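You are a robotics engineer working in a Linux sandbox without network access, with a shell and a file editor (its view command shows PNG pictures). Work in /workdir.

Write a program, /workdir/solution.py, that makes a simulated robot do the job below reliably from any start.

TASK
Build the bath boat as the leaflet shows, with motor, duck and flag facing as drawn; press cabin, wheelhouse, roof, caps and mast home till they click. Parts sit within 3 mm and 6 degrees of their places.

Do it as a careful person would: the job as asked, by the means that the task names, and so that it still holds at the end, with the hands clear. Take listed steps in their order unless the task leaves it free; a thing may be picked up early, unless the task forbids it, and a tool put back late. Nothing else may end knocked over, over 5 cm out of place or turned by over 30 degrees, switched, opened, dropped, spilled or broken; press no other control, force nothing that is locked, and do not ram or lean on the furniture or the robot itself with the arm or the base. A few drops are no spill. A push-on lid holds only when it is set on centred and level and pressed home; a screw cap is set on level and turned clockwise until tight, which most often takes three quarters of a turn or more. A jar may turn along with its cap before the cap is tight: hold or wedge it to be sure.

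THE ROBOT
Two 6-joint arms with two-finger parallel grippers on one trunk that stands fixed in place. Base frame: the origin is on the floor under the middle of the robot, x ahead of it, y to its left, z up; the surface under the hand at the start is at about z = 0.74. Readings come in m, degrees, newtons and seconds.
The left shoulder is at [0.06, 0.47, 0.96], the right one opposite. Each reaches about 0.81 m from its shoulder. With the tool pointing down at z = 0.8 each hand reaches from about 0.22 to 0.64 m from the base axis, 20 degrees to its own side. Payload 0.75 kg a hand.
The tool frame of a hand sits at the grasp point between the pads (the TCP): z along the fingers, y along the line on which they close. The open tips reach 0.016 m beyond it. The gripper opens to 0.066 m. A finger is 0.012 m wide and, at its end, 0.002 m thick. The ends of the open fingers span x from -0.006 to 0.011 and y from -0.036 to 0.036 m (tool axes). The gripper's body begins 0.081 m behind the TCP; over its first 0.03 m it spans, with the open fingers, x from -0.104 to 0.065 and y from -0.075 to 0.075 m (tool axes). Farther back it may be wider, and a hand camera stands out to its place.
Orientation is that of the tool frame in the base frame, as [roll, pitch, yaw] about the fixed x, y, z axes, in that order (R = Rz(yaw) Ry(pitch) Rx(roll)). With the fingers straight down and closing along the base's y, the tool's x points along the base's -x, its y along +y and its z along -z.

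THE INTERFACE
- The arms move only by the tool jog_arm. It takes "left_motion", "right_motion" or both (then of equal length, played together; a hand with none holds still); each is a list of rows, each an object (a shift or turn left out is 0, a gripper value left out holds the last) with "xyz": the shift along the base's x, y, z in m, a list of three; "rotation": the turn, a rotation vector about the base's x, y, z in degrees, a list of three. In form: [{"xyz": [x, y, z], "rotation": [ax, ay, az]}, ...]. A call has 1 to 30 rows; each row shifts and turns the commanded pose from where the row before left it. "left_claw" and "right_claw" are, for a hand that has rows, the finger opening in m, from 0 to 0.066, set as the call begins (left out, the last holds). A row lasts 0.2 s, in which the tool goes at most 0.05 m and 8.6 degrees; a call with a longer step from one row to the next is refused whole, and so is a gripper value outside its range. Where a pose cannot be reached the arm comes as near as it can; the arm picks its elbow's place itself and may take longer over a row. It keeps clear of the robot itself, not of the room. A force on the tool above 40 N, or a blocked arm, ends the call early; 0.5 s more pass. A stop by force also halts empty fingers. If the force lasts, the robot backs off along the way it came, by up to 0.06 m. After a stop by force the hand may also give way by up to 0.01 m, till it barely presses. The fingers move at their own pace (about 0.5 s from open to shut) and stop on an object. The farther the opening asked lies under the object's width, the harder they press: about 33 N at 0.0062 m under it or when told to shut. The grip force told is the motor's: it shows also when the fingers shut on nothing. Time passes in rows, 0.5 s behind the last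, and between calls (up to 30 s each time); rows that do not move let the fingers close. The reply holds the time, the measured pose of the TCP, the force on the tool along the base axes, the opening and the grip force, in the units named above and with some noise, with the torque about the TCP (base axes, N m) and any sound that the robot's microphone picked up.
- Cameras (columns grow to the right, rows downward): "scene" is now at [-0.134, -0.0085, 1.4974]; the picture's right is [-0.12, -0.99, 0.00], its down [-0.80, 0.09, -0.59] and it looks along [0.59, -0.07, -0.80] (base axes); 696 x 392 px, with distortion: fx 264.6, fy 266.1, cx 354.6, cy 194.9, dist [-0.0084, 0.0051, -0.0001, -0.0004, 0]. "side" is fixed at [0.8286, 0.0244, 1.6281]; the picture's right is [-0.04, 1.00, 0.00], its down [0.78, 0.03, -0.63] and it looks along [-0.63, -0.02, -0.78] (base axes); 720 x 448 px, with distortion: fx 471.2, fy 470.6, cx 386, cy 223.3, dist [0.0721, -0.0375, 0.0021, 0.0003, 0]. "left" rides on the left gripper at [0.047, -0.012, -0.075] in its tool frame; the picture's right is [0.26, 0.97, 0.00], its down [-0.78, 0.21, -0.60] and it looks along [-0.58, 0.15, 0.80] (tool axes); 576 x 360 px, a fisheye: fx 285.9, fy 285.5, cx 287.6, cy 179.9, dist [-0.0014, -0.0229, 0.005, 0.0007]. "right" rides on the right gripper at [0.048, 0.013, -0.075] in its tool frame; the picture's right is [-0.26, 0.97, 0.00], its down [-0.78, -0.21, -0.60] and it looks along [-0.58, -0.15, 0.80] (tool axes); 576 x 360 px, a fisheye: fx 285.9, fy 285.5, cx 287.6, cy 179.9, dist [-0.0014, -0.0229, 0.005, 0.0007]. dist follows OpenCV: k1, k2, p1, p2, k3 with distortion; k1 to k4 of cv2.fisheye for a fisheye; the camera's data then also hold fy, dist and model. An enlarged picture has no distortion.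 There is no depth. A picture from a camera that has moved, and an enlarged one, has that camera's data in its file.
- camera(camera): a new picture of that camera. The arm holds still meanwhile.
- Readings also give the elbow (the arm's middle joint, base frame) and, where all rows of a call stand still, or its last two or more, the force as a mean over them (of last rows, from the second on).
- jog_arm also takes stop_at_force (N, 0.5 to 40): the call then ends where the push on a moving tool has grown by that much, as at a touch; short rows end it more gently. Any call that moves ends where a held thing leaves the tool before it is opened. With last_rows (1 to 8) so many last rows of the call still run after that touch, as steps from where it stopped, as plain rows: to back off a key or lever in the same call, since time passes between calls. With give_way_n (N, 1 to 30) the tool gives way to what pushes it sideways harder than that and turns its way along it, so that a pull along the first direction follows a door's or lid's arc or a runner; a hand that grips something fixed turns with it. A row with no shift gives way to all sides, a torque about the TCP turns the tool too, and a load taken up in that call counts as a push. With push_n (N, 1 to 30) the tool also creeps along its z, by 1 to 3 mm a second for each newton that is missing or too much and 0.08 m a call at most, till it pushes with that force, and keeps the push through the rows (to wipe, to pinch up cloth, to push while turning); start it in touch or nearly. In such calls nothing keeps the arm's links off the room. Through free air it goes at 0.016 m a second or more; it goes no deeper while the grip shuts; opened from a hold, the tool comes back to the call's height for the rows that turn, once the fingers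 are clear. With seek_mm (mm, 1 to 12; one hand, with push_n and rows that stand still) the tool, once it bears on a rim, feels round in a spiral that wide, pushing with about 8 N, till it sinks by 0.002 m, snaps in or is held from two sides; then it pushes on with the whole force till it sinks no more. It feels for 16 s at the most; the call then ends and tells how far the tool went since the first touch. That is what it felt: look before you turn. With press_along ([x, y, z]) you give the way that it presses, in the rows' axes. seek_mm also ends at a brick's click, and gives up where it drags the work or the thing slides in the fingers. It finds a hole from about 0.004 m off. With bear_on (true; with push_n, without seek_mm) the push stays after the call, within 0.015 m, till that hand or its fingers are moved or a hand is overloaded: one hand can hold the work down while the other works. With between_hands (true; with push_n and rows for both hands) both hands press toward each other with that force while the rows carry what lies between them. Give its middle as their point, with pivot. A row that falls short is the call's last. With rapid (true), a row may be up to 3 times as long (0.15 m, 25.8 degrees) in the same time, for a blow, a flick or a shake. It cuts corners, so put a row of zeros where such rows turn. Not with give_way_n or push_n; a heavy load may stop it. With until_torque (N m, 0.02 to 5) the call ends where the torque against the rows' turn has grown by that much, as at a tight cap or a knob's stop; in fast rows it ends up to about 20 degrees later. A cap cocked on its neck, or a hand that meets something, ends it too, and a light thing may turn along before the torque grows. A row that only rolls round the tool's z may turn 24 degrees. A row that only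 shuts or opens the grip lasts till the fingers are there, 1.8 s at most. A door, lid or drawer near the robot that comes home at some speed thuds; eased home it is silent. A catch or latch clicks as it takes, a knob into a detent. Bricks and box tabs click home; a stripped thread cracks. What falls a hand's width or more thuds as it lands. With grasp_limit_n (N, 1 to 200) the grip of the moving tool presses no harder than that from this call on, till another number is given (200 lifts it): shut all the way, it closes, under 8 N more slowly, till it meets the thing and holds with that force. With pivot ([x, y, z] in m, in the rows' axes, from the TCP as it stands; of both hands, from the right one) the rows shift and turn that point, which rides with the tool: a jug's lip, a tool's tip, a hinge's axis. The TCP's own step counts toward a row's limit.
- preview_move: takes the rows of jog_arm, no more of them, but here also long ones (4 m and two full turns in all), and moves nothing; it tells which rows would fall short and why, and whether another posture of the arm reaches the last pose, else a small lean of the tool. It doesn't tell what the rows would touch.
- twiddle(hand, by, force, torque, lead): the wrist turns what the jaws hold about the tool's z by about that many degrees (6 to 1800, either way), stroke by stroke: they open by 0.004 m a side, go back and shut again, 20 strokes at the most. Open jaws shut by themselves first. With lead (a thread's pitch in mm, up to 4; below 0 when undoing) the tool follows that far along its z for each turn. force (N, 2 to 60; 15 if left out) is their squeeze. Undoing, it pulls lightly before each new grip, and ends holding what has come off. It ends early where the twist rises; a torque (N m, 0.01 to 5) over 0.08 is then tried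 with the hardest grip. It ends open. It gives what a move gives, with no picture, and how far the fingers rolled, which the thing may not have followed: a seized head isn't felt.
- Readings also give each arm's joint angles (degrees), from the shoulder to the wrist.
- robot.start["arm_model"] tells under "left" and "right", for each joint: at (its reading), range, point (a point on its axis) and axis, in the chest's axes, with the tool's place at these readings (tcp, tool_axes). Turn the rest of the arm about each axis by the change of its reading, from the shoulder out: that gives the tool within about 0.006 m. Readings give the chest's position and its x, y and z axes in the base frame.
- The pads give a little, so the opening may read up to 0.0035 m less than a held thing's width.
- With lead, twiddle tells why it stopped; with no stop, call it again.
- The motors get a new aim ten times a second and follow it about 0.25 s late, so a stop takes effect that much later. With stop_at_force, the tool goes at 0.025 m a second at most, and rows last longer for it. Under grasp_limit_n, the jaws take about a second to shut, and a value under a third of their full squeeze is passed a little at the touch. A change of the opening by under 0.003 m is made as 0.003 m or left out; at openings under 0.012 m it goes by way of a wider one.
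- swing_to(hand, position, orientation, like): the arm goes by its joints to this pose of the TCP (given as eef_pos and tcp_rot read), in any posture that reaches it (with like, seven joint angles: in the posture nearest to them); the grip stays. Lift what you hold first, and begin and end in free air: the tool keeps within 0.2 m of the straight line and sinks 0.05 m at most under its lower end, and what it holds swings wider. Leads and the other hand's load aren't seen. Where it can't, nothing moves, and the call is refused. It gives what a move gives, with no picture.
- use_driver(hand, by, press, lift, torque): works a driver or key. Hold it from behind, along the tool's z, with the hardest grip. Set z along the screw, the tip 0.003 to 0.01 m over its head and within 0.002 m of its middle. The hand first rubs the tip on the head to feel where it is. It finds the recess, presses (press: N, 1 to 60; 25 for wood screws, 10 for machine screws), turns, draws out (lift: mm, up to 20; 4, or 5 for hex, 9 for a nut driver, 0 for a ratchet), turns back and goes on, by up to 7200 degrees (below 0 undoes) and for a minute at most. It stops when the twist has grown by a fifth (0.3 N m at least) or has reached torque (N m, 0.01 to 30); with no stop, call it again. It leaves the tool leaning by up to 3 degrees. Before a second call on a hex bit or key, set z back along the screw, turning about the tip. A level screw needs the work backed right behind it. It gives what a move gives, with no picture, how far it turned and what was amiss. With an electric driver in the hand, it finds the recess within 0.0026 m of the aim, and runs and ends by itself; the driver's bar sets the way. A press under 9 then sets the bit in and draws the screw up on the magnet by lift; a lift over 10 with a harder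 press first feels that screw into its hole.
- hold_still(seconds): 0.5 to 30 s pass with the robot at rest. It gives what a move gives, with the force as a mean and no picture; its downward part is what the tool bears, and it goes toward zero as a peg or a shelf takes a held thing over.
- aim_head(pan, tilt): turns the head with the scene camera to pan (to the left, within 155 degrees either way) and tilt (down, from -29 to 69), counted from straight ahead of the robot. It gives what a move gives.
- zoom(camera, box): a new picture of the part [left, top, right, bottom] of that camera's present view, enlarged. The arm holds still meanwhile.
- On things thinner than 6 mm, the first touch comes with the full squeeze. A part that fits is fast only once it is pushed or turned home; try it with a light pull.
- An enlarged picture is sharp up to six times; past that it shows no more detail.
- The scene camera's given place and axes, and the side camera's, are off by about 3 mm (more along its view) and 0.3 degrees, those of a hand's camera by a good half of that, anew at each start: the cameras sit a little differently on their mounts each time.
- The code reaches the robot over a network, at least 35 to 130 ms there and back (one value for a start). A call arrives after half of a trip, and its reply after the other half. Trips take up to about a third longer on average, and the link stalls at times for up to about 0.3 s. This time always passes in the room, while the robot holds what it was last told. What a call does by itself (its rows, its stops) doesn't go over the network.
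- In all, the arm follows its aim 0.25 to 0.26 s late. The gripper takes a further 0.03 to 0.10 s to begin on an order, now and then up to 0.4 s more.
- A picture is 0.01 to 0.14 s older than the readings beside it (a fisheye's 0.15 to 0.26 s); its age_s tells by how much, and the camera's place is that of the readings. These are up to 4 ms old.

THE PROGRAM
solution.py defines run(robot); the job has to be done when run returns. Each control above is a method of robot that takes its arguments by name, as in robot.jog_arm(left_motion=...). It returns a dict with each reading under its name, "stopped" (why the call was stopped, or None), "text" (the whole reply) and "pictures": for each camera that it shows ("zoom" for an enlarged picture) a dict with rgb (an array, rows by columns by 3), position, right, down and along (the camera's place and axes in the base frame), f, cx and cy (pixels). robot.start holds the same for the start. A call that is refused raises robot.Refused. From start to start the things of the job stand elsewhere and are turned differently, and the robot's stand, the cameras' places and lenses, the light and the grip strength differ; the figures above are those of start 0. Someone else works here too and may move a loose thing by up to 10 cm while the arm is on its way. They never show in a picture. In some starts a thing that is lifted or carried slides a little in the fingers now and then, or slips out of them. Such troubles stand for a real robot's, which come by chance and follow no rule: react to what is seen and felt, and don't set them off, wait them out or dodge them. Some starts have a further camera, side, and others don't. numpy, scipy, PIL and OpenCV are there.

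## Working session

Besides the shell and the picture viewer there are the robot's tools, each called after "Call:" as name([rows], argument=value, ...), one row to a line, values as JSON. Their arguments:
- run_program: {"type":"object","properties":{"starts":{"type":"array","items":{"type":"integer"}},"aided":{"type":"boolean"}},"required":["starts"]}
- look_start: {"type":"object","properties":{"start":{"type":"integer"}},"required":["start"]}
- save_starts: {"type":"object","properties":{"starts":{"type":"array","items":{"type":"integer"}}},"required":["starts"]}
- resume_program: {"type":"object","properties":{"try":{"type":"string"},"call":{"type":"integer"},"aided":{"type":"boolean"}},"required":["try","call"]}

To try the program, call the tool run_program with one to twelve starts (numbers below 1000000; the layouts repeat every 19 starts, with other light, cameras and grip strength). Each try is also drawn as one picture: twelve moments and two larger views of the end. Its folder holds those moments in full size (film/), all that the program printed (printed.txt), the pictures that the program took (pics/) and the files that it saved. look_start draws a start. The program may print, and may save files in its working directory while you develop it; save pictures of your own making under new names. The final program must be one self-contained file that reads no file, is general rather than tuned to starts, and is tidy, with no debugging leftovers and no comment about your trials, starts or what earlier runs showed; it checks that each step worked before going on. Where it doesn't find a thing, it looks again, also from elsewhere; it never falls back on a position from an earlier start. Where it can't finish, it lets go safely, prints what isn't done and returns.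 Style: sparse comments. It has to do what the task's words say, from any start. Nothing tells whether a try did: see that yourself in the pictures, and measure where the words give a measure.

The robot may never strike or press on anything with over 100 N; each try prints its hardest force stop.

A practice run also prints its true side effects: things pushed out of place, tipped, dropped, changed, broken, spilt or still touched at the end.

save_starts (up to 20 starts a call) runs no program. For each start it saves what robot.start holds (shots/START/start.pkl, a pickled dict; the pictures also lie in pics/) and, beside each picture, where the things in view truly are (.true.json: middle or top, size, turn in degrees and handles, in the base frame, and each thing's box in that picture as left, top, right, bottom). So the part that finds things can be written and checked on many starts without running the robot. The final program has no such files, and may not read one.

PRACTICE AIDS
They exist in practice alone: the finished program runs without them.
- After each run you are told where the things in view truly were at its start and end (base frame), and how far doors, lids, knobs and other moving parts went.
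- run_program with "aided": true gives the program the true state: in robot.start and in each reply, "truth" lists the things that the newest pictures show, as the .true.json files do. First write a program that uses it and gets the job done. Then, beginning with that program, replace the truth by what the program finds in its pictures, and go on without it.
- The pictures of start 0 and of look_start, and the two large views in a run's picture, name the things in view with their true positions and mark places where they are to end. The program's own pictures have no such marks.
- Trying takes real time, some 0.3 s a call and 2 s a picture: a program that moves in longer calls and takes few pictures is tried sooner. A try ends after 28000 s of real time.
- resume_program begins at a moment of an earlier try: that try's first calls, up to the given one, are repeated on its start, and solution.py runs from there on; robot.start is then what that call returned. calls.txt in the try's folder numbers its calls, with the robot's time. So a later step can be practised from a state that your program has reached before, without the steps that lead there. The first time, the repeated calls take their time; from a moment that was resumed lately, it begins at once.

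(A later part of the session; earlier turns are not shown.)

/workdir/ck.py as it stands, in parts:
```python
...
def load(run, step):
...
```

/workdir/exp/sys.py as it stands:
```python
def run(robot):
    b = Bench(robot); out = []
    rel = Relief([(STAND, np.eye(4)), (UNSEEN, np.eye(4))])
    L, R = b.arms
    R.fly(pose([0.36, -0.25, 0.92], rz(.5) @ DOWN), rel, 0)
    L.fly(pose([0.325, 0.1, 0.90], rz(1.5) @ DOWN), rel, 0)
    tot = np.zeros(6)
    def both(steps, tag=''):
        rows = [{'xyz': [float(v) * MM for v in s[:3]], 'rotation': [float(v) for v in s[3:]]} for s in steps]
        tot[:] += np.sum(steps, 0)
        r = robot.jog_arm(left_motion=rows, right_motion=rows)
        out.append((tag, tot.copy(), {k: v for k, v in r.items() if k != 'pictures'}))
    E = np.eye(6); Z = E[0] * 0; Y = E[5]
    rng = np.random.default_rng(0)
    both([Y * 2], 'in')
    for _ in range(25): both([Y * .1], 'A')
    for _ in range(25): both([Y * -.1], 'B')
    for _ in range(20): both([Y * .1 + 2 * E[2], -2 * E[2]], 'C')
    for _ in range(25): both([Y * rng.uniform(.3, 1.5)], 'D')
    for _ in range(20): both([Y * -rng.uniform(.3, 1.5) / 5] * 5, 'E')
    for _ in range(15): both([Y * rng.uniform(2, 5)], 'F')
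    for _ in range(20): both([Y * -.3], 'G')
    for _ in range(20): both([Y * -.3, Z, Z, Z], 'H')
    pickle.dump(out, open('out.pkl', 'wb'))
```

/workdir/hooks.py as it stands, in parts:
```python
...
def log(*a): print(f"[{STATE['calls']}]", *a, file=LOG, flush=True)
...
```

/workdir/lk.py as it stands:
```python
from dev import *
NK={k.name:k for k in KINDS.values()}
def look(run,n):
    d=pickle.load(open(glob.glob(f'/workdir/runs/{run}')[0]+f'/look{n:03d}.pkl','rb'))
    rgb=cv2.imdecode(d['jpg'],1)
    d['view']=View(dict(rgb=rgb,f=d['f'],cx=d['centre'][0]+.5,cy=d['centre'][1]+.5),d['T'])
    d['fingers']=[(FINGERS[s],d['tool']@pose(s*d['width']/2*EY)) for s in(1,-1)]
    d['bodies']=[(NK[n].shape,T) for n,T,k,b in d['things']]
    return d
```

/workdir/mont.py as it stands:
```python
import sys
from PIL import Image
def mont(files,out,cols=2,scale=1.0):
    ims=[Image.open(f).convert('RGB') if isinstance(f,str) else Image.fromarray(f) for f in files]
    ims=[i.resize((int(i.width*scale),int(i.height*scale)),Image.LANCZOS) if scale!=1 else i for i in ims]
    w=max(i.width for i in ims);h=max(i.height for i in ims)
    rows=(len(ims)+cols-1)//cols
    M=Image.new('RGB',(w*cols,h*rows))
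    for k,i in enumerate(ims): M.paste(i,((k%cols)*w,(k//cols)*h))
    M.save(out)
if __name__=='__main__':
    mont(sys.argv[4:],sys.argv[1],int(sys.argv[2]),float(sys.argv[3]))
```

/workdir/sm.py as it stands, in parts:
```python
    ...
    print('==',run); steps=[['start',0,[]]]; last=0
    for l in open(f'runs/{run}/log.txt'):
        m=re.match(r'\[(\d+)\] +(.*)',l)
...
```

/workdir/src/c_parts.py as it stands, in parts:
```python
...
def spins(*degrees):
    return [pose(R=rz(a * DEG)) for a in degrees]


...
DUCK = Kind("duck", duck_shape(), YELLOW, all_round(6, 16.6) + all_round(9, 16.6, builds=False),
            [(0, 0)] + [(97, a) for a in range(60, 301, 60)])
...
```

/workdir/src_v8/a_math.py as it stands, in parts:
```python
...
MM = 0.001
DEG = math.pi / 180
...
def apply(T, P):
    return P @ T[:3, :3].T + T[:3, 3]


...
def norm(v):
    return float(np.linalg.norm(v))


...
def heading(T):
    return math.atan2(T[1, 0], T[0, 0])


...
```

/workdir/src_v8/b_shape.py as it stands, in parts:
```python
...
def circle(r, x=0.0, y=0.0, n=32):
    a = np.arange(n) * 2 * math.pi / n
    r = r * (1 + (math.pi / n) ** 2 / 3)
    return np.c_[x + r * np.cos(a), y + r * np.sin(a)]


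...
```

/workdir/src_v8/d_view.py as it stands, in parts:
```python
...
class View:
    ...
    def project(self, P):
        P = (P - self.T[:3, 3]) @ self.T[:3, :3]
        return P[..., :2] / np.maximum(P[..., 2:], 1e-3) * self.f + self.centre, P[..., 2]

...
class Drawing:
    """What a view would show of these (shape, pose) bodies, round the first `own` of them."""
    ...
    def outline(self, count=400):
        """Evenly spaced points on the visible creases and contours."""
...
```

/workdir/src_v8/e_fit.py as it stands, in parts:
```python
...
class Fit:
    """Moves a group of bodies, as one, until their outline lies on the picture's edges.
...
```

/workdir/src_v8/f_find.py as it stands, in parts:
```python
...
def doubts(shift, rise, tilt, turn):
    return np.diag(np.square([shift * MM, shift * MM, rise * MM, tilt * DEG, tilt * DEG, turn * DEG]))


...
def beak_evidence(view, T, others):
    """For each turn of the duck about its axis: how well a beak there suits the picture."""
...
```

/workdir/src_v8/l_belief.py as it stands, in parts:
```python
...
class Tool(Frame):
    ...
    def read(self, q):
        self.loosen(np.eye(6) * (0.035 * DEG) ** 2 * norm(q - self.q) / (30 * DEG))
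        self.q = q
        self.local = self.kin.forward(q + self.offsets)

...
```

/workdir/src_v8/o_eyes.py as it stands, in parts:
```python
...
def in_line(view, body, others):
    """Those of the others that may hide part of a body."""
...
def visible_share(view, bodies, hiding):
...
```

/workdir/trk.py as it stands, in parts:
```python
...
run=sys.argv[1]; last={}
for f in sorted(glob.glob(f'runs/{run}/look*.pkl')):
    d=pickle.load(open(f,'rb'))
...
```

```bash
cd /workdir && cat duck.py; cat jolt.py | head -30; sed -n 1103,1149p runs/034_start71/log.txt | cut -c1-190;  sed -n 1233,1311p runs/034_start71/log.txt | grep -v "fit " | cut -c1-190
```

```text
import pickle,glob,sys,numpy as np
for run in sorted(glob.glob(f'runs/{sys.argv[1]}_start*')):
    s=run[-2:]+': ';last=None;nb=0
    for f in sorted(glob.glob(run+'/look*.pkl')):
        d=pickle.load(open(f,'rb'));u=[u for u in d['truth'] or [] if u['name']=='duck captain'];h=[u for u in d['truth'] or [] if u['name']=='toy boat hull']
        i=[t[0] for t in d['things']].index('duck');n,T,k,b=d['things'][i]
        if not u or not h or u[0]['centre'][2]<.8: continue
        w=lambda a:round((a+180)%360-180);by=np.degrees(np.arctan2(T[1,0],T[0,0]))
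        tr=w(u[0]['yaw']-h[0]['yaw'])
        if b:
            if abs(tr-last)>1: s+=f' [{int(f[-7:-4])} {d["held"] and d["things"][d["held"]][0]} true {tr}]';last=tr
        else: s+=f' {int(f[-7:-4])}{"h"*(d["held"]==i)}:{tr}/{w(by-u[0]["yaw"]):+d}';last=tr
    print(s)
import pickle,glob,sys,re,numpy as np
w=lambda a:round((a+180)%360-180)
tot={}
for run in sorted(sum((glob.glob(f'runs/{r}_start*') for r in sys.argv[1:]),[])):
    log=open(run+'/log.txt').read().split('\n');prev=None
    for f in sorted(glob.glob(run+'/look*.pkl')):
        d=pickle.load(open(f,'rb'));tr={u['name']:u for u in d['truth'] or []}
        if not d['things'][9][3] or not all(k in tr for k in('duck captain','toy boat hull','upper deck')) or tr['duck captain']['centre'][2]<.8: continue
        if run.endswith('020_start35') and d['call']>770: break
        now=(d['call'],tr['duck captain']['yaw'],tr['toy boat hull']['yaw'],tr['duck captain']['tilt'],tr['upper deck']['yaw'],d['held'] and d['things'][d['held']][0],np.array(tr['toy boat hull']['centre']))
        if prev:
            L=[l for l in log if l and l[0]=='[' and prev[0]<=int(l[1:l.index(']')])<now[0]]
            sh=[re.search(r'shake ([\d.]+).* h ([-\d.]+)',l).groups() for l in L if ' shake ' in l];pr=sum(' press ' in l for l in L)
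            dd=w(now[1]-now[4]-prev[1]+prev[4]);dh=w(now[2]-prev[2])
            key=(prev[5],'shake' if sh else 'press' if pr else 'other'); tot.setdefault(key,[]).append(abs(dd))
            if abs(dd)>=3 or now[3]>2 and prev[3]<=2: print(run[-11:],prev[0],now[0],prev[5],'duck',dd,'tilt',now[3],'hull',dh,np.round((now[6]-prev[6])[:2]*1000),[(float(a)*1000,b) for a,b in sh],'press'*(pr>0))
        prev=now
for k,v in sorted(tot.items(),key=str):
    if k[0]: print(k,len(v),'>=2:',sum(x>=2 for x in v),'>=4:',sum(x>=4 for x in v))
[433]     = wheelhouse at [0.3581, -0.021, 0.8358] yaw -13.5 tilt 0.1 sd [0.2, 0.2, 0.4] [0.3, 0.3, 0.3]
[433]     in hand [-0.2, -0.0, 0.2] [0.3, 0.2, 0.0] offset [-0.7, -0.9, 9.9] tilt 0.0
[433]   ENGAGE entry 6.0
[434]   l go p[0.3477, -0.0169, 0.8302] off [-2.0, 1.0, -2.5] [0.4, 0.2, -0.4] F [-2, 7, 3] w32.8  q ++0+0+
[434]       miss [2.0, -1.1, 2.5] [-0.6, -0.2, 0.2] h 6.0
[435]   l go p[0.3487, -0.0169, 0.83] off [-0.7, 1.0, -1.3] [0.2, 0.5, -0.1] F [-5, 11, 2] w32.8  q 0+0+--
[435]       miss [1.0, -1.0, 1.7] [-0.4, -0.2, 0.1] h 5.8
[436]   l go p[0.3507, -0.0189, 0.8311] off [1.0, -1.1, 0.5] [-0.4, -0.3, 0.1] F [0, -2, 3] w32.8  q 0+00-0
[436]       miss [-1.2, 1.2, 0.5] [0.3, 0.4, -0.0] h 7.0
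[437]   l go p[0.3496, -0.0169, 0.8299] off [-0.0, 0.9, -0.4] [0.3, 0.1, 0.0] F [-3, 7, 2] w32.8  q 0+0-++
[437]       miss [0.1, -1.0, 1.8] [-0.4, -0.1, 0.0] h 5.7
[438]   l go p[0.3502, -0.0194, 0.828] off [0.4, -1.5, 2.3] [-0.5, -0.3, 0.1] F [0, 0, 4] w32.8 T q 0++-0+
[438]       miss [-0.6, 1.7, -2.3] [0.4, 0.2, -0.2] h 3.8
[439]   l go p[0.3497, -0.0178, 0.8251] off [0.0, 0.2, 0.8] [-0.1, 0.0, -0.1] F [-3, 8, 3] w32.8 T q 0+0-++
[439]       miss [-0.0, -0.1, -0.7] [-0.1, 0.0, -0.0] h 0.9
[439]   ENGAGED aside [0. 0. 0.]
[440]   l go p[0.3501, -0.018, 0.8252] off [0.5, -0.1, 1.0] [-0.2, 0.0, 0.6] F [-3, 5, 4] w32.8 T q 0++--+
[440]       miss [-0.4, 0.1, -1.1] [0.2, 0.0, -0.7] h 1.1
[440]   DRAG [0.4, -0.1, 1.1]
[440]   LOOK 72 l ['wheelhouse', 'hull', 'deck']
[441]     fit hull         ok  e0.62 p1.6 n245 m4 [-1.0, 0.8, 0.0] [0.0, 0.3, 0.5]
[441]     fit deck         ok  e0.48 p1.7 n300 m5 [1.1, -0.5, 0.2] [0.1, 0.1, -0.8]
[441]     fit wheelhouse   ok  e0.68 p0.7 n300 m0 [-0.0, -0.0, -0.1] [-0.3, -1.0, -0.5]
[441]     = hull at [0.3341, -0.0147, 0.7631] yaw -14.8 tilt 0.1 sd [0.3, 0.3, 0.3] [0.1, 0.1, 0.2]
[441]     = deck at [0.3262, -0.0121, 0.808] yaw -14.0 tilt 0.0 sd [0.2, 0.2, 0.3] [0.1, 0.1, 0.2]
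[441]     = wheelhouse at [0.3592, -0.0203, 0.827] yaw -13.4 tilt 1.1 sd [0.2, 0.2, 0.5] [0.4, 0.4, 0.4]
[441]     in hand [0.1, 0.0, 0.4] [0.0, 1.2, 0.4] offset [0.4, -0.2, 1.0] tilt 1.1
[442]   press 10 [-0.5, 0.6, 9.3] h 0.4 ([0.2, -1.2, 0.4], [0.7, 1.1, -0.2]) w32.8 
[443]    TEXT None ['heard: snap']
[443]   press 16 [0.4, 0.3, 15.1] h -0.3 ([-0.1, -0.9, -0.3], [0.3, 1.1, 0.3]) w32.8 CLICK
[444]   press 3 [-1.9, 4.6, 5.4] h -0.4 ([0.1, -0.5, -0.4], [0.2, 1.1, 0.2]) w32.8 CLICK
[444]   DRAG [0.1, -0.5, -0.4]
[444]   RELEASE at -0.4
[445]   l grip 44.0 -> 43.7 F [-1, 1, 3] 0.1
[446]   l go p[0.3516, -0.0191, 0.8303] off [2.5, -0.6, 1.0] [-0.3, -0.1, 0.4] F [-5, 14, 2] w43.7  q -+--++
[446]       miss [-2.6, 0.7, 0.9] [-0.7, 0.3, -0.9] 
[447]   l go p[0.3492, -0.0175, 0.8503] off [-0.0, 0.7, -3.1] [0.5, -0.0, 0.2] F [0, 1, -7] w43.7  q 0-0-++
[447]       miss [-0.0, -0.7, 3.0] [-1.0, -0.0, -0.7] 
[448]   l grip 66.0 -> 65.9 F [2, -3, -6] 0.0
[448]   LOOK 73 l ['wheelhouse', 'hull', 'deck']
[449]     fit hull         ok  e0.60 p1.9 n300 m0 [-0.1, 0.5, 0.1] [-0.0, 0.0, -0.0]
[449]     fit deck         ok  e0.57 p2.1 n300 m1 [0.0, 0.0, 0.4] [0.1, 0.1, -0.2]
[449]     fit wheelhouse   ok  e0.77 p0.9 n300 m0 [-0.0, -0.0, -0.2] [-0.1, -0.1, 0.1]
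[449]     = hull at [0.3341, -0.0147, 0.7631] yaw -14.9 tilt 0.1 sd [0.3, 0.3, 0.3] [0.1, 0.1, 0.2]
[449]     = deck at [0.3261, -0.0121, 0.808] yaw -14.3 tilt 0.0 sd [0.3, 0.2, 0.3] [0.1, 0.1, 0.2]
[449]     = wheelhouse at [0.3591, -0.0204, 0.8259] yaw -14.2 tilt 0.1 sd [0.2, 0.2, 0.5] [0.4, 0.4, 0.4]
[449] PUT done, snapped True
[475]     in hand [0.5, -0.1, -0.2] [0.2, -1.3, 0.4] offset [-0.8, 0.1, 8.9] tilt 0.3
[475]   ENGAGE entry 6.4
[476]   r go p[0.3569, -0.0255, 0.8692] off [-0.5, -0.1, 0.1] [0.1, 0.2, 0.1] F [6, 10, -2] w38.6  q 0-+--+
[476]       miss [0.6, 0.0, -0.1] [-0.3, -0.2, -0.0] h 9.0
[477]   r go p[0.358, -0.0248, 0.8694] off [0.6, 0.8, 0.2] [0.1, -0.2, -0.2] F [9, 12, -1] w38.6  q --+--+
[477]       miss [-0.7, -0.8, -1.3] [-0.4, 0.1, 0.3] h 9.2
[478]   r go p[0.3572, -0.0267, 0.8676] off [-0.3, -1.1, -0.8] [-0.1, 0.1, 0.0] F [7, 10, -3] w38.6  q 0-+-0-
[478]       miss [0.3, 1.2, 0.5] [-0.2, -0.0, -0.0] h 7.4
[479]   r go p[0.3572, -0.0266, 0.8681] off [-0.2, -0.9, 0.5] [-0.3, 0.1, 0.0] F [2, 3, -3] w38.6  q 0-++--
[479]       miss [0.3, 1.1, 0.0] [-0.2, -0.0, -0.0] h 7.9
[480]   r go p[0.3576, -0.0237, 0.8666] off [0.4, 2.0, 4.2] [0.3, 0.1, 0.2] F [8, 12, -1] w38.6 T q 0-+--+
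[480]       miss [-0.3, -2.0, -4.6] [-1.1, 0.2, -0.2] h 6.5
[481]   r go p[0.3575, -0.0241, 0.8656] off [0.4, 2.0, 4.7] [0.6, -0.1, -0.3] F [6, 8, -1] w38.6 T q 00+--0
[481]       miss [-0.3, -1.8, -4.9] [-1.5, 0.4, 0.3] h 5.5
[482]   r go p[0.3579, -0.0237, 0.8654] off [1.1, 2.8, 7.0] [0.9, -0.4, -0.3] F [8, 12, 4] w38.6 T q 00+-0-
[482]       miss [-0.9, -2.5, -7.3] [-2.3, 1.0, 0.4] h 5.4
[483]   r go p[0.359, -0.0232, 0.8792] off [0.8, 1.1, 0.2] [0.4, -0.1, -0.3] F [-5, -7, -4] w38.6  q 00--+-
[483]       miss [-0.7, -1.0, -0.7] [-1.6, 0.6, 0.4] h 19.1
[484]   r go p[0.3577, -0.0252, 0.874] off [-0.2, -0.4, 1.4] [0.0, -0.1, 0.3] F [-9, -13, -1] w38.6  q 0+--+-
[484]       miss [0.2, 0.4, -1.4] [-0.2, -0.2, -0.2] h 13.8
[484]   LOOK 79 r ['roof', 'hull', 'deck', 'wheelhouse']
[485]     = hull at [0.3337, -0.0153, 0.763] yaw -14.9 tilt 0.1 sd [0.3, 0.3, 0.3] [0.1, 0.1, 0.2]
[485]     = roof at [0.3588, -0.0207, 0.8617] yaw -104.0 tilt 0.3 sd [0.2, 0.3, 0.4] [0.5, 0.7, 0.4]
[485]     = deck at [0.3258, -0.0127, 0.808] yaw -14.4 tilt 0.0 sd [0.2, 0.3, 0.3] [0.1, 0.1, 0.2]
[485]     = wheelhouse at [0.3588, -0.0211, 0.8259] yaw -14.2 tilt 0.4 sd [0.2, 0.2, 0.4] [0.2, 0.2, 0.3]
[485]     in hand [0.4, -0.1, -0.1] [0.3, -1.5, 0.4] offset [0.1, 0.2, 13.7] tilt 0.4
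[486]   r go p[0.358, -0.0248, 0.8708] off [0.3, 0.5, 1.5] [0.1, -0.2, -0.3] F [-6, -9, 1] w38.6  q 0+-+++
[486]       miss [-0.4, -0.4, -1.6] [0.2, -0.5, 0.4] h 10.5
[487]   r go p[0.358, -0.0249, 0.8691] off [0.3, 0.3, 0.7] [-0.0, 0.0, -0.0] F [-5, -7, 1] w38.6  q 0+-++-
[487]       miss [-0.4, -0.3, -0.9] [0.5, -0.6, 0.1] h 8.8
[488]   r go p[0.3576, -0.0253, 0.8675] off [-0.2, -0.2, -0.9] [-0.2, 0.1, 0.3] F [-8, -11, 0] w38.6  q 0+0++-
[488]       miss [0.2, 0.2, 0.7] [0.8, -0.8, -0.2] h 7.2
[489]   r go p[0.3576, -0.025, 0.8669] off [0.0, 0.3, -0.6] [-0.1, 0.0, 0.1] F [-3, -5, 1] w38.6  q -+0+0+
[489]       miss [0.2, -0.1, 1.3] [0.9, -0.8, -0.0] h 6.6
[490]   r go p[0.358, -0.0245, 0.8629] off [0.4, 0.6, 1.1] [0.0, -0.0, 0.0] F [2, 3, 4] w38.6 T q -++--+
[490]       miss [-0.4, -0.7, -0.7] [0.5, -0.5, -0.0] h 2.6
[490]   ENGAGED aside [0. 0. 0.]
[491]   r go p[0.3582, -0.0249, 0.8616] off [0.5, 0.1, 1.4] [-0.0, 0.2, -0.1] F [2, 3, 3] w38.6 T q 0++--+
[491]       miss [-0.6, -0.3, -1.3] [0.5, -0.6, 0.1] h 1.3
[492]   r go p[0.3583, -0.0245, 0.8612] off [0.5, 0.6, 1.9] [0.2, -0.2, -0.2] F [7, 9, 11] w38.6 T q 0+++-0
[492]       miss [-0.8, -0.8, -1.8] [0.2, -0.5, 0.2] h 0.9
[492]   DRAG [0.8, 0.8, 0.9]
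[492]   LOOK 80 r ['roof', 'hull', 'deck', 'wheelhouse']
[493]     = hull at [0.3338, -0.015, 0.763] yaw -14.8 tilt 0.1 sd [0.3, 0.3, 0.3] [0.1, 0.1, 0.2]
[493]     = roof at [0.3595, -0.0199, 0.8491] yaw -104.3 tilt 0.2 sd [0.2, 0.3, 0.5] [0.4, 0.7, 0.4]
[493]     = deck at [0.3262, -0.012, 0.808] yaw -13.2 tilt 0.0 sd [0.2, 0.2, 0.3] [0.1, 0.1, 0.2]
[493]     = wheelhouse at [0.3594, -0.0198, 0.8258] yaw -13.0 tilt 0.4 sd [0.2, 0.2, 0.4] [0.2, 0.2, 0.3]
[493]     in hand [0.5, -0.1, -0.2] [0.2, -1.2, 0.3] offset [0.2, -0.4, 1.2] tilt 0.2
[494]   press 10 [-1.9, -2.8, 6.8] h 1.3 ([0.1, -0.3, 1.3], [-0.2, -0.2, 1.3]) w38.6 
[495]   press 16 [0.5, 0.2, 14.2] h 1.0 ([-0.0, -0.5, 1.0], [-0.3, -0.1, 1.3]) w38.6 
[496]    TEXT None ['heard: snap']
[496]   press 21 [2.0, 1.7, 19.1] h -0.1 ([-0.1, -0.7, -0.1], [-0.3, -0.1, 1.4]) w38.6 CLICK
[497]   press 3 [-6.2, -8.0, 1.5] h 0.3 ([0.1, -0.6, 0.3], [-0.1, -0.4, 1.4]) w38.6 CLICK
[497]   DRAG [0.1, -0.6, 0.3]
[497]   RELEASE at 0.3
[498]   r grip 50.0 -> 49.9 F [5, 6, 1] 0.1
[499]   r go p[0.359, -0.0235, 0.8661] off [0.6, 0.8, -0.4] [0.3, -0.2, -0.0] F [-8, -11, -1] w49.9  q -+-++0
[499]       miss [-0.6, -0.9, 1.3] [0.2, -0.1, 0.0] 
[500]   r go p[0.3583, -0.0233, 0.8862] off [-0.2, 0.8, -0.5] [0.1, 0.2, -0.0] F [-9, -12, -2] w49.9  q -+-0+0
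[500]       miss [0.2, -0.9, 3.3] [1.4, -1.2, -0.0] 
[501]   r grip 66.0 -> 65.9 F [-3, -4, -2] 0.0
[501]   LOOK 81 r ['roof', 'hull', 'deck', 'wheelhouse']
[502]     = hull at [0.334, -0.0154, 0.763] yaw -14.9 tilt 0.1 sd [0.3, 0.3, 0.3] [0.1, 0.1, 0.2]
[502]     = roof at [0.3594, -0.0203, 0.848] yaw -104.3 tilt 1.0 sd [0.3, 0.3, 0.5] [0.6, 0.9, 0.4]
[502]     = deck at [0.3263, -0.0123, 0.808] yaw -13.1 tilt 0.0 sd [0.2, 0.3, 0.3] [0.1, 0.1, 0.2]
[502]     = wheelhouse at [0.3595, -0.0201, 0.8257] yaw -12.9 tilt 0.4 sd [0.2, 0.2, 0.4] [0.2, 0.2, 0.2]
[502] PUT done, snapped True
```

```bash
cd /workdir && export OMP_NUM_THREADS=1 OPENBLAS_NUM_THREADS=1 && cat dev.py | head -30; cat > duck2.py <<'E'
from lk import *
import sys
from mont import mont
run=sys.argv[1]; ims=[]
for f in sorted(glob.glob(f'runs/{run}/look*.pkl')):
    n=int(f[-7:-4]); d0=pickle.load(open(f,'rb')); names=[t[0] for t in d0['things']]; i=names.index('duck')
    T=d0['things'][i][1]
    if T[2,3]<0.8 or d0['held']==i and T[2,3]>0.83: continue
    d=look(run,n); view=d['view']
    others=in_line(view,(DUCK.shape,T),[b for k,b in enumerate(d['bodies']) if k!=i and d['things'][k][2]]+d['fingers'])
    share=visible_share(view,[(DUCK.shape,T)],others)
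    dist=norm(T[:3,3]-view.T[:3,3])
    if share<0.2 or dist>0.25: continue
    ev=beak_evidence(view,T,others); k=ev.argmax()
    uv=view.project(apply(T,[3,0,16]*np.array(MM)))[0]; r=int(16*MM*view.f/dist)
    o=Drawing(view,[(DUCK.shape,T)]+others,1,200).outline(150)
    S=220/(2*r); M=np.array([[S,0,110-uv[0]*S],[0,S,110-uv[1]*S]])
    im=cv2.warpAffine(np.ascontiguousarray(view.rgb),M,(220,220),flags=cv2.INTER_CUBIC)
    for p in view.project(o.P)[0]: cv2.circle(im,tuple(((p*S+M[:,2])*16).astype(int)),10,(0,255,255),-1,cv2.LINE_AA,4)
    cv2.putText(im,f"{n} c{d['call']}",(2,14),0,.5,(255,255,255),1)
    ims.append(im)
    print(n,d['call'],d['held'] and names[d['held']],f'share {share:.2f} dist {dist:.2f} yaw {heading(T)/DEG:.1f} best {(k*5+180)%360-180} ev {ev.max():.2f}',np.round(ev[[-3,-2,-1,0,1,2,3]],2))
mont(ims[:35],'t.png',7)
E
python3 duck2.py 034_start71
```

```text
import os,sys,pickle,time,json,glob
from PIL import Image
for _f in sorted(glob.glob('/workdir/src/*.py')): exec(compile(open(_f).read(),_f,'exec'))
from mont import mont
np.set_printoptions(precision=2,suppress=True,linewidth=200)
def overlay(view,outs,size=420,pad=12,box=None,cols=((0,255,255),(255,0,255),(0,255,0),(255,255,0)),r=6):
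    uvs=[view.project(o.P)[0] if hasattr(o,'P') else o for o in outs]
    al=np.vstack(uvs)
    if len(al)==0: al=np.array([[0,0],view.size])
    lo,hi=(al.min(0)-pad,al.max(0)+pad) if box is None else (np.array(box[:2]),np.array(box[2:]))
    c=(lo+hi)/2;a=(hi-lo).max()/2;s=size/(2*a)
    im=cv2.warpAffine(view.rgb,np.array([[s,0,-s*(c[0]-a)],[0,s,-s*(c[1]-a)]]),(size,size),flags=cv2.INTER_CUBIC)
    for k,uv in enumerate(uvs):
        for p in (uv-(c-a))*s:
            cv2.circle(im,(int(p[0]*16),int(p[1]*16)),r,cols[k%len(cols)],-1,cv2.LINE_AA,4)
    return im
def label(im,t):
    im=np.ascontiguousarray(im)
    cv2.putText(im,t,(3,13),0,0.45,(0,0,0),3);cv2.putText(im,t,(3,13),0,0.45,(255,255,255),1);return im
KINDS={'toy boat hull':HULL,'clockwork motor':MOTOR,'ballast weight':BALLAST,'paddle wheel':WHEEL,'boat cabin':CABIN,'upper deck':DECK,'duck captain':DUCK,'wheelhouse':WHEELHOUSE,'wheelhouse roof':ROOF,'boat funnel':FUNNEL,'funnel cap':CAP,'toy life ring':RING,'flag mast':MAST,'boat parts board':BOARDS[0],'boat trim board':BOARDS[1]}
60 363 duck share 0.99 dist 0.11 yaw -14.6 best 0 ev 0.19 [-0.04  0.02  0.11  0.19  0.14  0.04 -0.02]
61 378 None share 1.00 dist 0.14 yaw -13.7 best 0 ev 0.24 [ 0.    0.06  0.15  0.24  0.13  0.01 -0.08]
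62 382 None share 1.00 dist 0.19 yaw -13.7 best -70 ev 0.00 [-0.02 -0.02 -0.03 -0.03 -0.02 -0.03 -0.04]
63 386 None share 1.00 dist 0.18 yaw -13.7 best -75 ev 0.00 [-0.02 -0.03 -0.03 -0.03 -0.02 -0.02 -0.05]
69 427 wheelhouse share 1.00 dist 0.14 yaw -13.7 best 0 ev 0.26 [0.1  0.15 0.22 0.26 0.22 0.15 0.1 ]
70 430 wheelhouse share 1.00 dist 0.13 yaw -13.7 best 0 ev 0.28 [0.15 0.19 0.24 0.28 0.24 0.17 0.13]
71 433 wheelhouse share 1.00 dist 0.12 yaw -13.7 best 0 ev 0.32 [0.15 0.21 0.28 0.32 0.27 0.2  0.14]
72 441 wheelhouse share 1.00 dist 0.11 yaw -14.0 best -5 ev 0.28 [0.21 0.28 0.28 0.19 0.12 0.07 0.03]
73 449 None share 1.00 dist 0.13 yaw -14.3 best -10 ev 0.31 [0.25 0.31 0.29 0.19 0.12 0.06 0.01]
86 525 funnel share 0.27 dist 0.19 yaw -13.2 best 0 ev 0.00 [0. 0. 0. 0. 0. 0. 0.]
87 537 None share 0.49 dist 0.17 yaw -13.2 best -105 ev 0.00 [0. 0. 0. 0. 0. 0. 0.]
96 599 cap share 0.25 dist 0.19 yaw -12.7 best -45 ev 0.01 [ 0.01  0.   -0.    0.01  0.   -0.    0.01]
97 602 cap share 0.28 dist 0.18 yaw -12.7 best 0 ev 0.00 [0. 0. 0. 0. 0. 0. 0.]
98 605 cap share 0.35 dist 0.18 yaw -12.7 best 110 ev 0.01 [0. 0. 0. 0. 0. 0. 0.]
99 612 cap share 0.33 dist 0.17 yaw -12.9 best 0 ev 0.00 [0. 0. 0. 0. 0. 0. 0.]
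100 621 None share 0.42 dist 0.19 yaw -12.1 best 0 ev 0.00 [0. 0. 0. 0. 0. 0. 0.]
106 652 cap share 0.28 dist 0.15 yaw -12.2 best 115 ev -0.00 [-0.01 -0.01 -0.01 -0.01 -0.01 -0.01 -0.01]
107 660 None share 0.24 dist 0.17 yaw -12.2 best -180 ev 0.02 [0. 0. 0. 0. 0. 0. 0.]
110 679 life ring share 0.57 dist 0.14 yaw -12.3 best -5 ev 0.02 [-0.14 -0.04  0.02 -0.09 -0.15 -0.15 -0.23]
111 682 life ring share 0.62 dist 0.13 yaw -12.2 best -5 ev 0.07 [-0.03  0.03  0.07  0.   -0.05 -0.08 -0.14]
112 685 life ring share 0.67 dist 0.12 yaw -12.3 best -5 ev 0.06 [-0.04  0.03  0.06  0.   -0.05 -0.13 -0.16]
113 699 None share 0.58 dist 0.14 yaw -12.4 best -10 ev 0.08 [-0.05  0.08  0.06 -0.04 -0.1  -0.17 -0.22]
117 723 mast share 0.36 dist 0.15 yaw -12.2 best -10 ev 0.25 [ 0.09  0.25  0.22  0.09 -0.06 -0.16 -0.23]
118 726 mast share 0.39 dist 0.14 yaw -12.3 best -10 ev 0.26 [ 0.08  0.26  0.22  0.06 -0.04 -0.13 -0.25]
119 735 None share 0.28 dist 0.15 yaw -12.5 best -10 ev 0.37 [ 0.18  0.37  0.2   0.01 -0.24 -0.31 -0.36]
125 773 mast share 0.27 dist 0.13 yaw -12.4 best -5 ev 0.06 [-0.03  0.05  0.06 -0.   -0.07 -0.27 -0.42]
126 782 None share 0.46 dist 0.16 yaw -13.2 best -5 ev 0.23 [ 0.03  0.15  0.23  0.09  0.01 -0.03 -0.16]
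```

View /workdir/t.png

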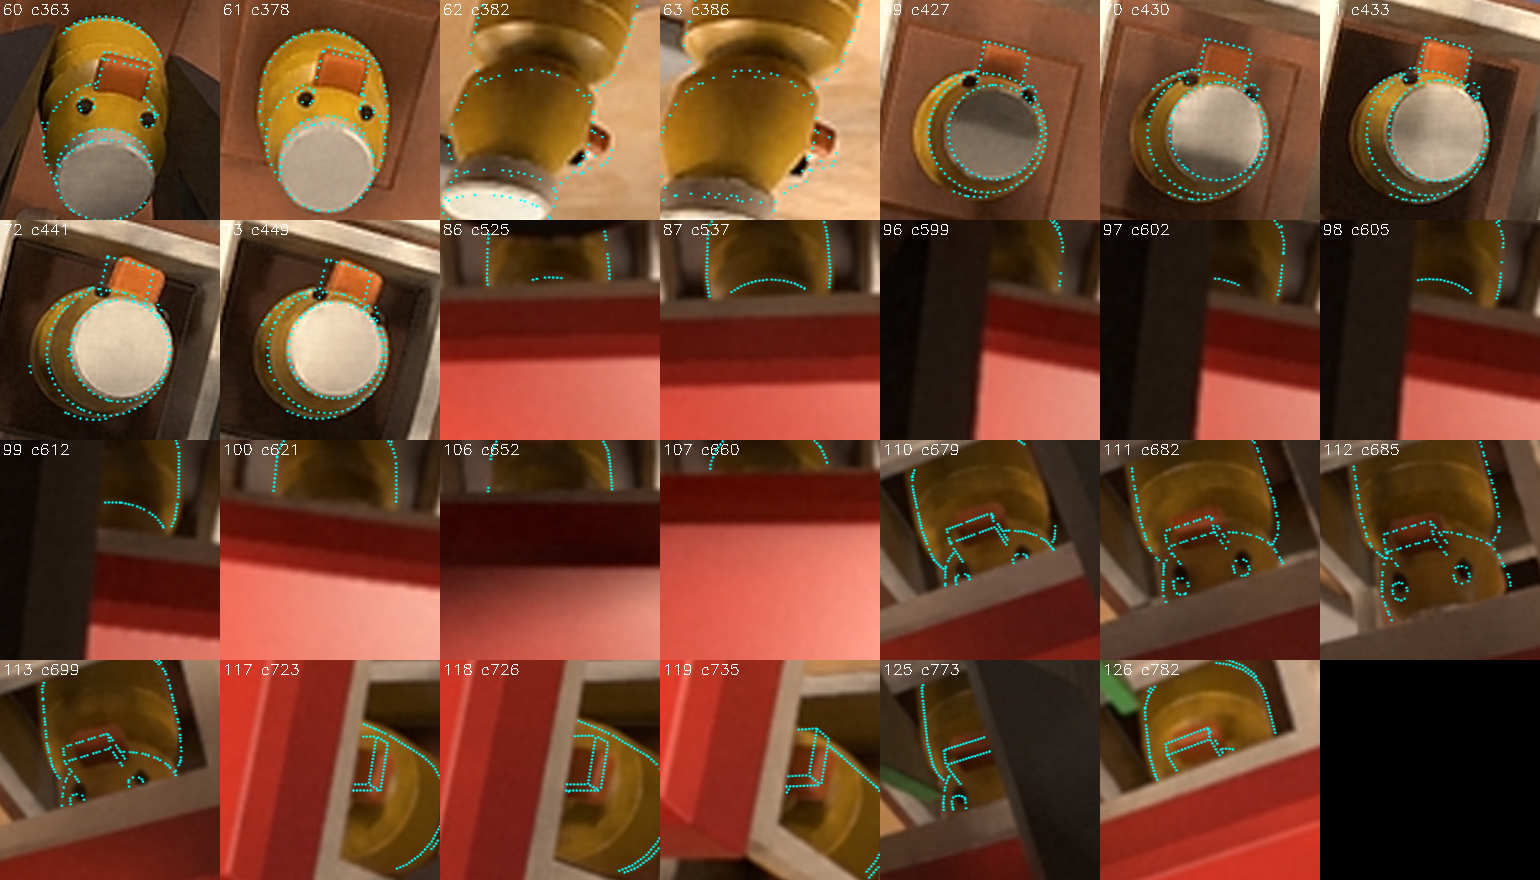

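```bash
cd /workdir && export OMP_NUM_THREADS=1 OPENBLAS_NUM_THREADS=1 && ls runs | sed 's/_.*//' | uniq -c | tail -16 | tr '\n' ';'; ls runs/034_start71 | grep -v "^look\|^ck" ; cat > duck3.py <<'E'
from lk import *
import sys,re
for run in sorted(sum((glob.glob(f'runs/{r}_start*') for r in sys.argv[1:]),[])):
    run=run[5:]; out=[]
    if not os.path.exists(f'runs/{run}/log.txt'): continue
    L=open(f'runs/{run}/log.txt').read()
    steps=[(int(c),n) for n,c in re.findall(r'STEP \d+ (.*?) call (\d+)',L)]
    last=None
    for f in sorted(glob.glob(f'runs/{run}/look*.pkl')):
        n=int(f[-7:-4]); d0=pickle.load(open(f,'rb')); names=[t[0] for t in d0['things']]; i=names.index('duck')
        T=d0['things'][i][1]
        if T[2,3]<0.8 or d0['held']==i: continue
        step=[s for c,s in steps if c<d0['call']][-1]
        if step in('funnel','cap'): continue
        d=look(run,n); view=d['view']; dist=norm(T[:3,3]-view.T[:3,3])
        if dist>0.17: continue
        others=in_line(view,(DUCK.shape,T),[b for k,b in enumerate(d['bodies']) if k!=i and d['things'][k][2]]+d['fingers'])
        if visible_share(view,[(DUCK.shape,T)],others)<0.25: continue
        fit=Fit(view,[(DUCK.shape,T)],doubts(0.5,0.3,1,0.01),others,6)
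        DUCK_TURNS=spins(*range(-20,21,2)); ev=beak_evidence(view,fit.T,others)
        k=ev.argmax()
        if ev[k]<0.12: continue
        w=np.exp((ev-ev[k])/0.02); a=w@np.arange(-20,21,2)/w.sum()
        yaw=(heading(T)-heading(d['things'][0][1]))/DEG+a; yaw=(yaw+180)%360-180
        tag=step[0]
        if d['held'] and step=='wheelhouse':
            h=(d['things'][d['held']][1][2,3]-T[2,3])/MM+6; tag=f'w{h:.0f}'
        elif step=='wheelhouse': tag='W'
        if tag in 'lm' and tag==last: out[-1]+=f',{yaw:.0f}'
        else: out.append(f'{tag}:{yaw:.0f}')
        last=tag
    print(run,' '.join(out),flush=True)
E
(timeout 560 python3 duck3.py 034 > d34.txt &  timeout 560 python3 duck3.py 030 031 029 > d30.txt; wait); cat d34.txt d30.txt
```

```text
     12 019;     12 020;      1 021;      1 022;      1 023;      1 024;      1 025;      1 026;      3 027;      3 028;     12 029;      3 030;      3 031;     12 032;     12 033;     12 034;calls.txt
film
film.png
log.txt
over0014.jpg
pics
printed.txt
sends.pkl
solution.pyTraceback (most recent call last):
  File "/workdir/duck3.py", line 23, in <module>
    w=np.exp((ev-ev[k])/0.02); a=w@np.arange(-20,21,2)/w.sum()
                                 ~^~~~~~~~~~~~~~~~~~~~
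ValueError: matmul: Input operand 1 has a mismatch in its core dimension 0, with gufunc signature (n?,k),(k,m?)->(n?,m?) (size 21 is different from 72)
Traceback (most recent call last):
  File "/workdir/duck3.py", line 23, in <module>
    w=np.exp((ev-ev[k])/0.02); a=w@np.arange(-20,21,2)/w.sum()
                                 ~^~~~~~~~~~~~~~~~~~~~
ValueError: matmul: Input operand 1 has a mismatch in its core dimension 0, with gufunc signature (n?,k),(k,m?)->(n?,m?) (size 21 is different from 72)
```

```bash
cd /workdir && export OMP_NUM_THREADS=1 OPENBLAS_NUM_THREADS=1 && sed -i 's/DUCK_TURNS=spins(\*range(-20,21,2)); //; s/^import sys,re/import sys,re,dev; dev.DUCK_TURNS=spins(*range(-20,21,2))/' duck3.py; (timeout 560 python3 duck3.py 034 031 > d34.txt &  timeout 560 python3 duck3.py 030 029 > d30.txt; wait); cat d34.txt d30.txt
```

```text
031_start20 
031_start22 
031_start48 
034_start67 d:1 w38:1 w21:0 w11:0 w1:2 W:1 r:-0 l:0,1,1 m:5,4,-0,-1,-1,-1
034_start68 d:0 w37:1 w21:0 w10:1 w1:2 W:-1 l:-1,-1,-2,-2 m:5,1,3,-2,-2
034_start69 d:2 l:-0,-0,-1,-0 m:0,1,-1,-2,-2,-2,0,-1,-1,-1
034_start70 d:0 w12:0 r:-0 m:6,0
034_start71 d:1 w36:1 w21:2 w10:2 w1:-6 W:-8 l:-6,-5,-4,-6 m:-8,-8,-11,-7,-6
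034_start72 d:-1 l:0,-1,-0,-0 m:-2,0,-2,-0,-1,0,0,-0
034_start73 
034_start74 d:2 w33:1 w21:1 w10:2 w1:2 W:0 l:-2,-1,-1,-1 m:3,4,4,-3,-3,-2
034_start75 d:-0 w36:-0 w16:1 w11:-0 w1:0 W:-0 l:-2,-2,-3 m:0,-4,-1,-4,-4
034_start76 d:0 w36:1 w19:1 w10:1 w1:2 W:1 l:-0,-0,0 m:0,0,-0,-2,-1
034_start77 d:0 w31:1 w21:1 w10:-1 w1:0 W:1 r:-1 l:-1,-1,0,-1 m:2,0,2,-2,-1
034_start78 d:-4 w20:-3 w11:-3 l:-4,-5,-5,-5 m:3,1,4,-4,-4,-4,-4,-4,-4
029_start43 d:1 r:1 l:2,1 m:2,3,0,1,1
029_start44 d:1 r:2 l:2 m:0,1,0
029_start45 d:-1 w40:0 w20:0 w10:0 w16:-1 w1:-1 W:1 l:1,-0,-1,-0 m:-3,-1,1
029_start46 d:-1 w35:-1 w22:0 w11:-1 w1:0 W:2 l:1 m:1,2
029_start47 d:-2 w36:-2 w20:-0 w10:-1 w2:-1 W:-1 l:-1,-0,-1 m:2,-1,-2,-1,-0
029_start48 
029_start49 d:-2 w36:-2 w18:-2 w10:-2 w1:-1 W:-1 r:-1 l:-1,-0 m:4,1,-3,-2,-1,-0
029_start50 d:2 l:1,1,1,1 m:4,5,1,0,1,1,1
029_start51 d:2 w35:-0 w21:1 w9:1 w1:3 W:2 r:1 l:1,2,2,1 m:5,1,-0,-1
029_start52 d:-3 w38:-2 w21:-2 w12:-2 w14:-1 w0:-1 W:-1 l:-3,-2,-2,-1 m:-3,-1,-6,-2
029_start53 d:-1 l:-1,-0,-0,-0 m:-1,-1,-1,-1
029_start54 d:-3 d:-4 d:-4 l:-3,-3,-2,-3 m:-8,-4,-5,-4
030_start48 d:1 w35:-0 w20:1 w12:1 w13:-0 w12:1 w15:0 w13:-0 w1:2 W:1 r:0 l:0,-0,-0,-0 m:-1,1,-1,-1,-0
030_start53 d:-2 r:-2 r:-1 l:0,0,0,-1 m:0,-0,-2,0
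030_start54 d:-1 l:-1,0,1,0 m:-1,-1,-1,-0,-2
```

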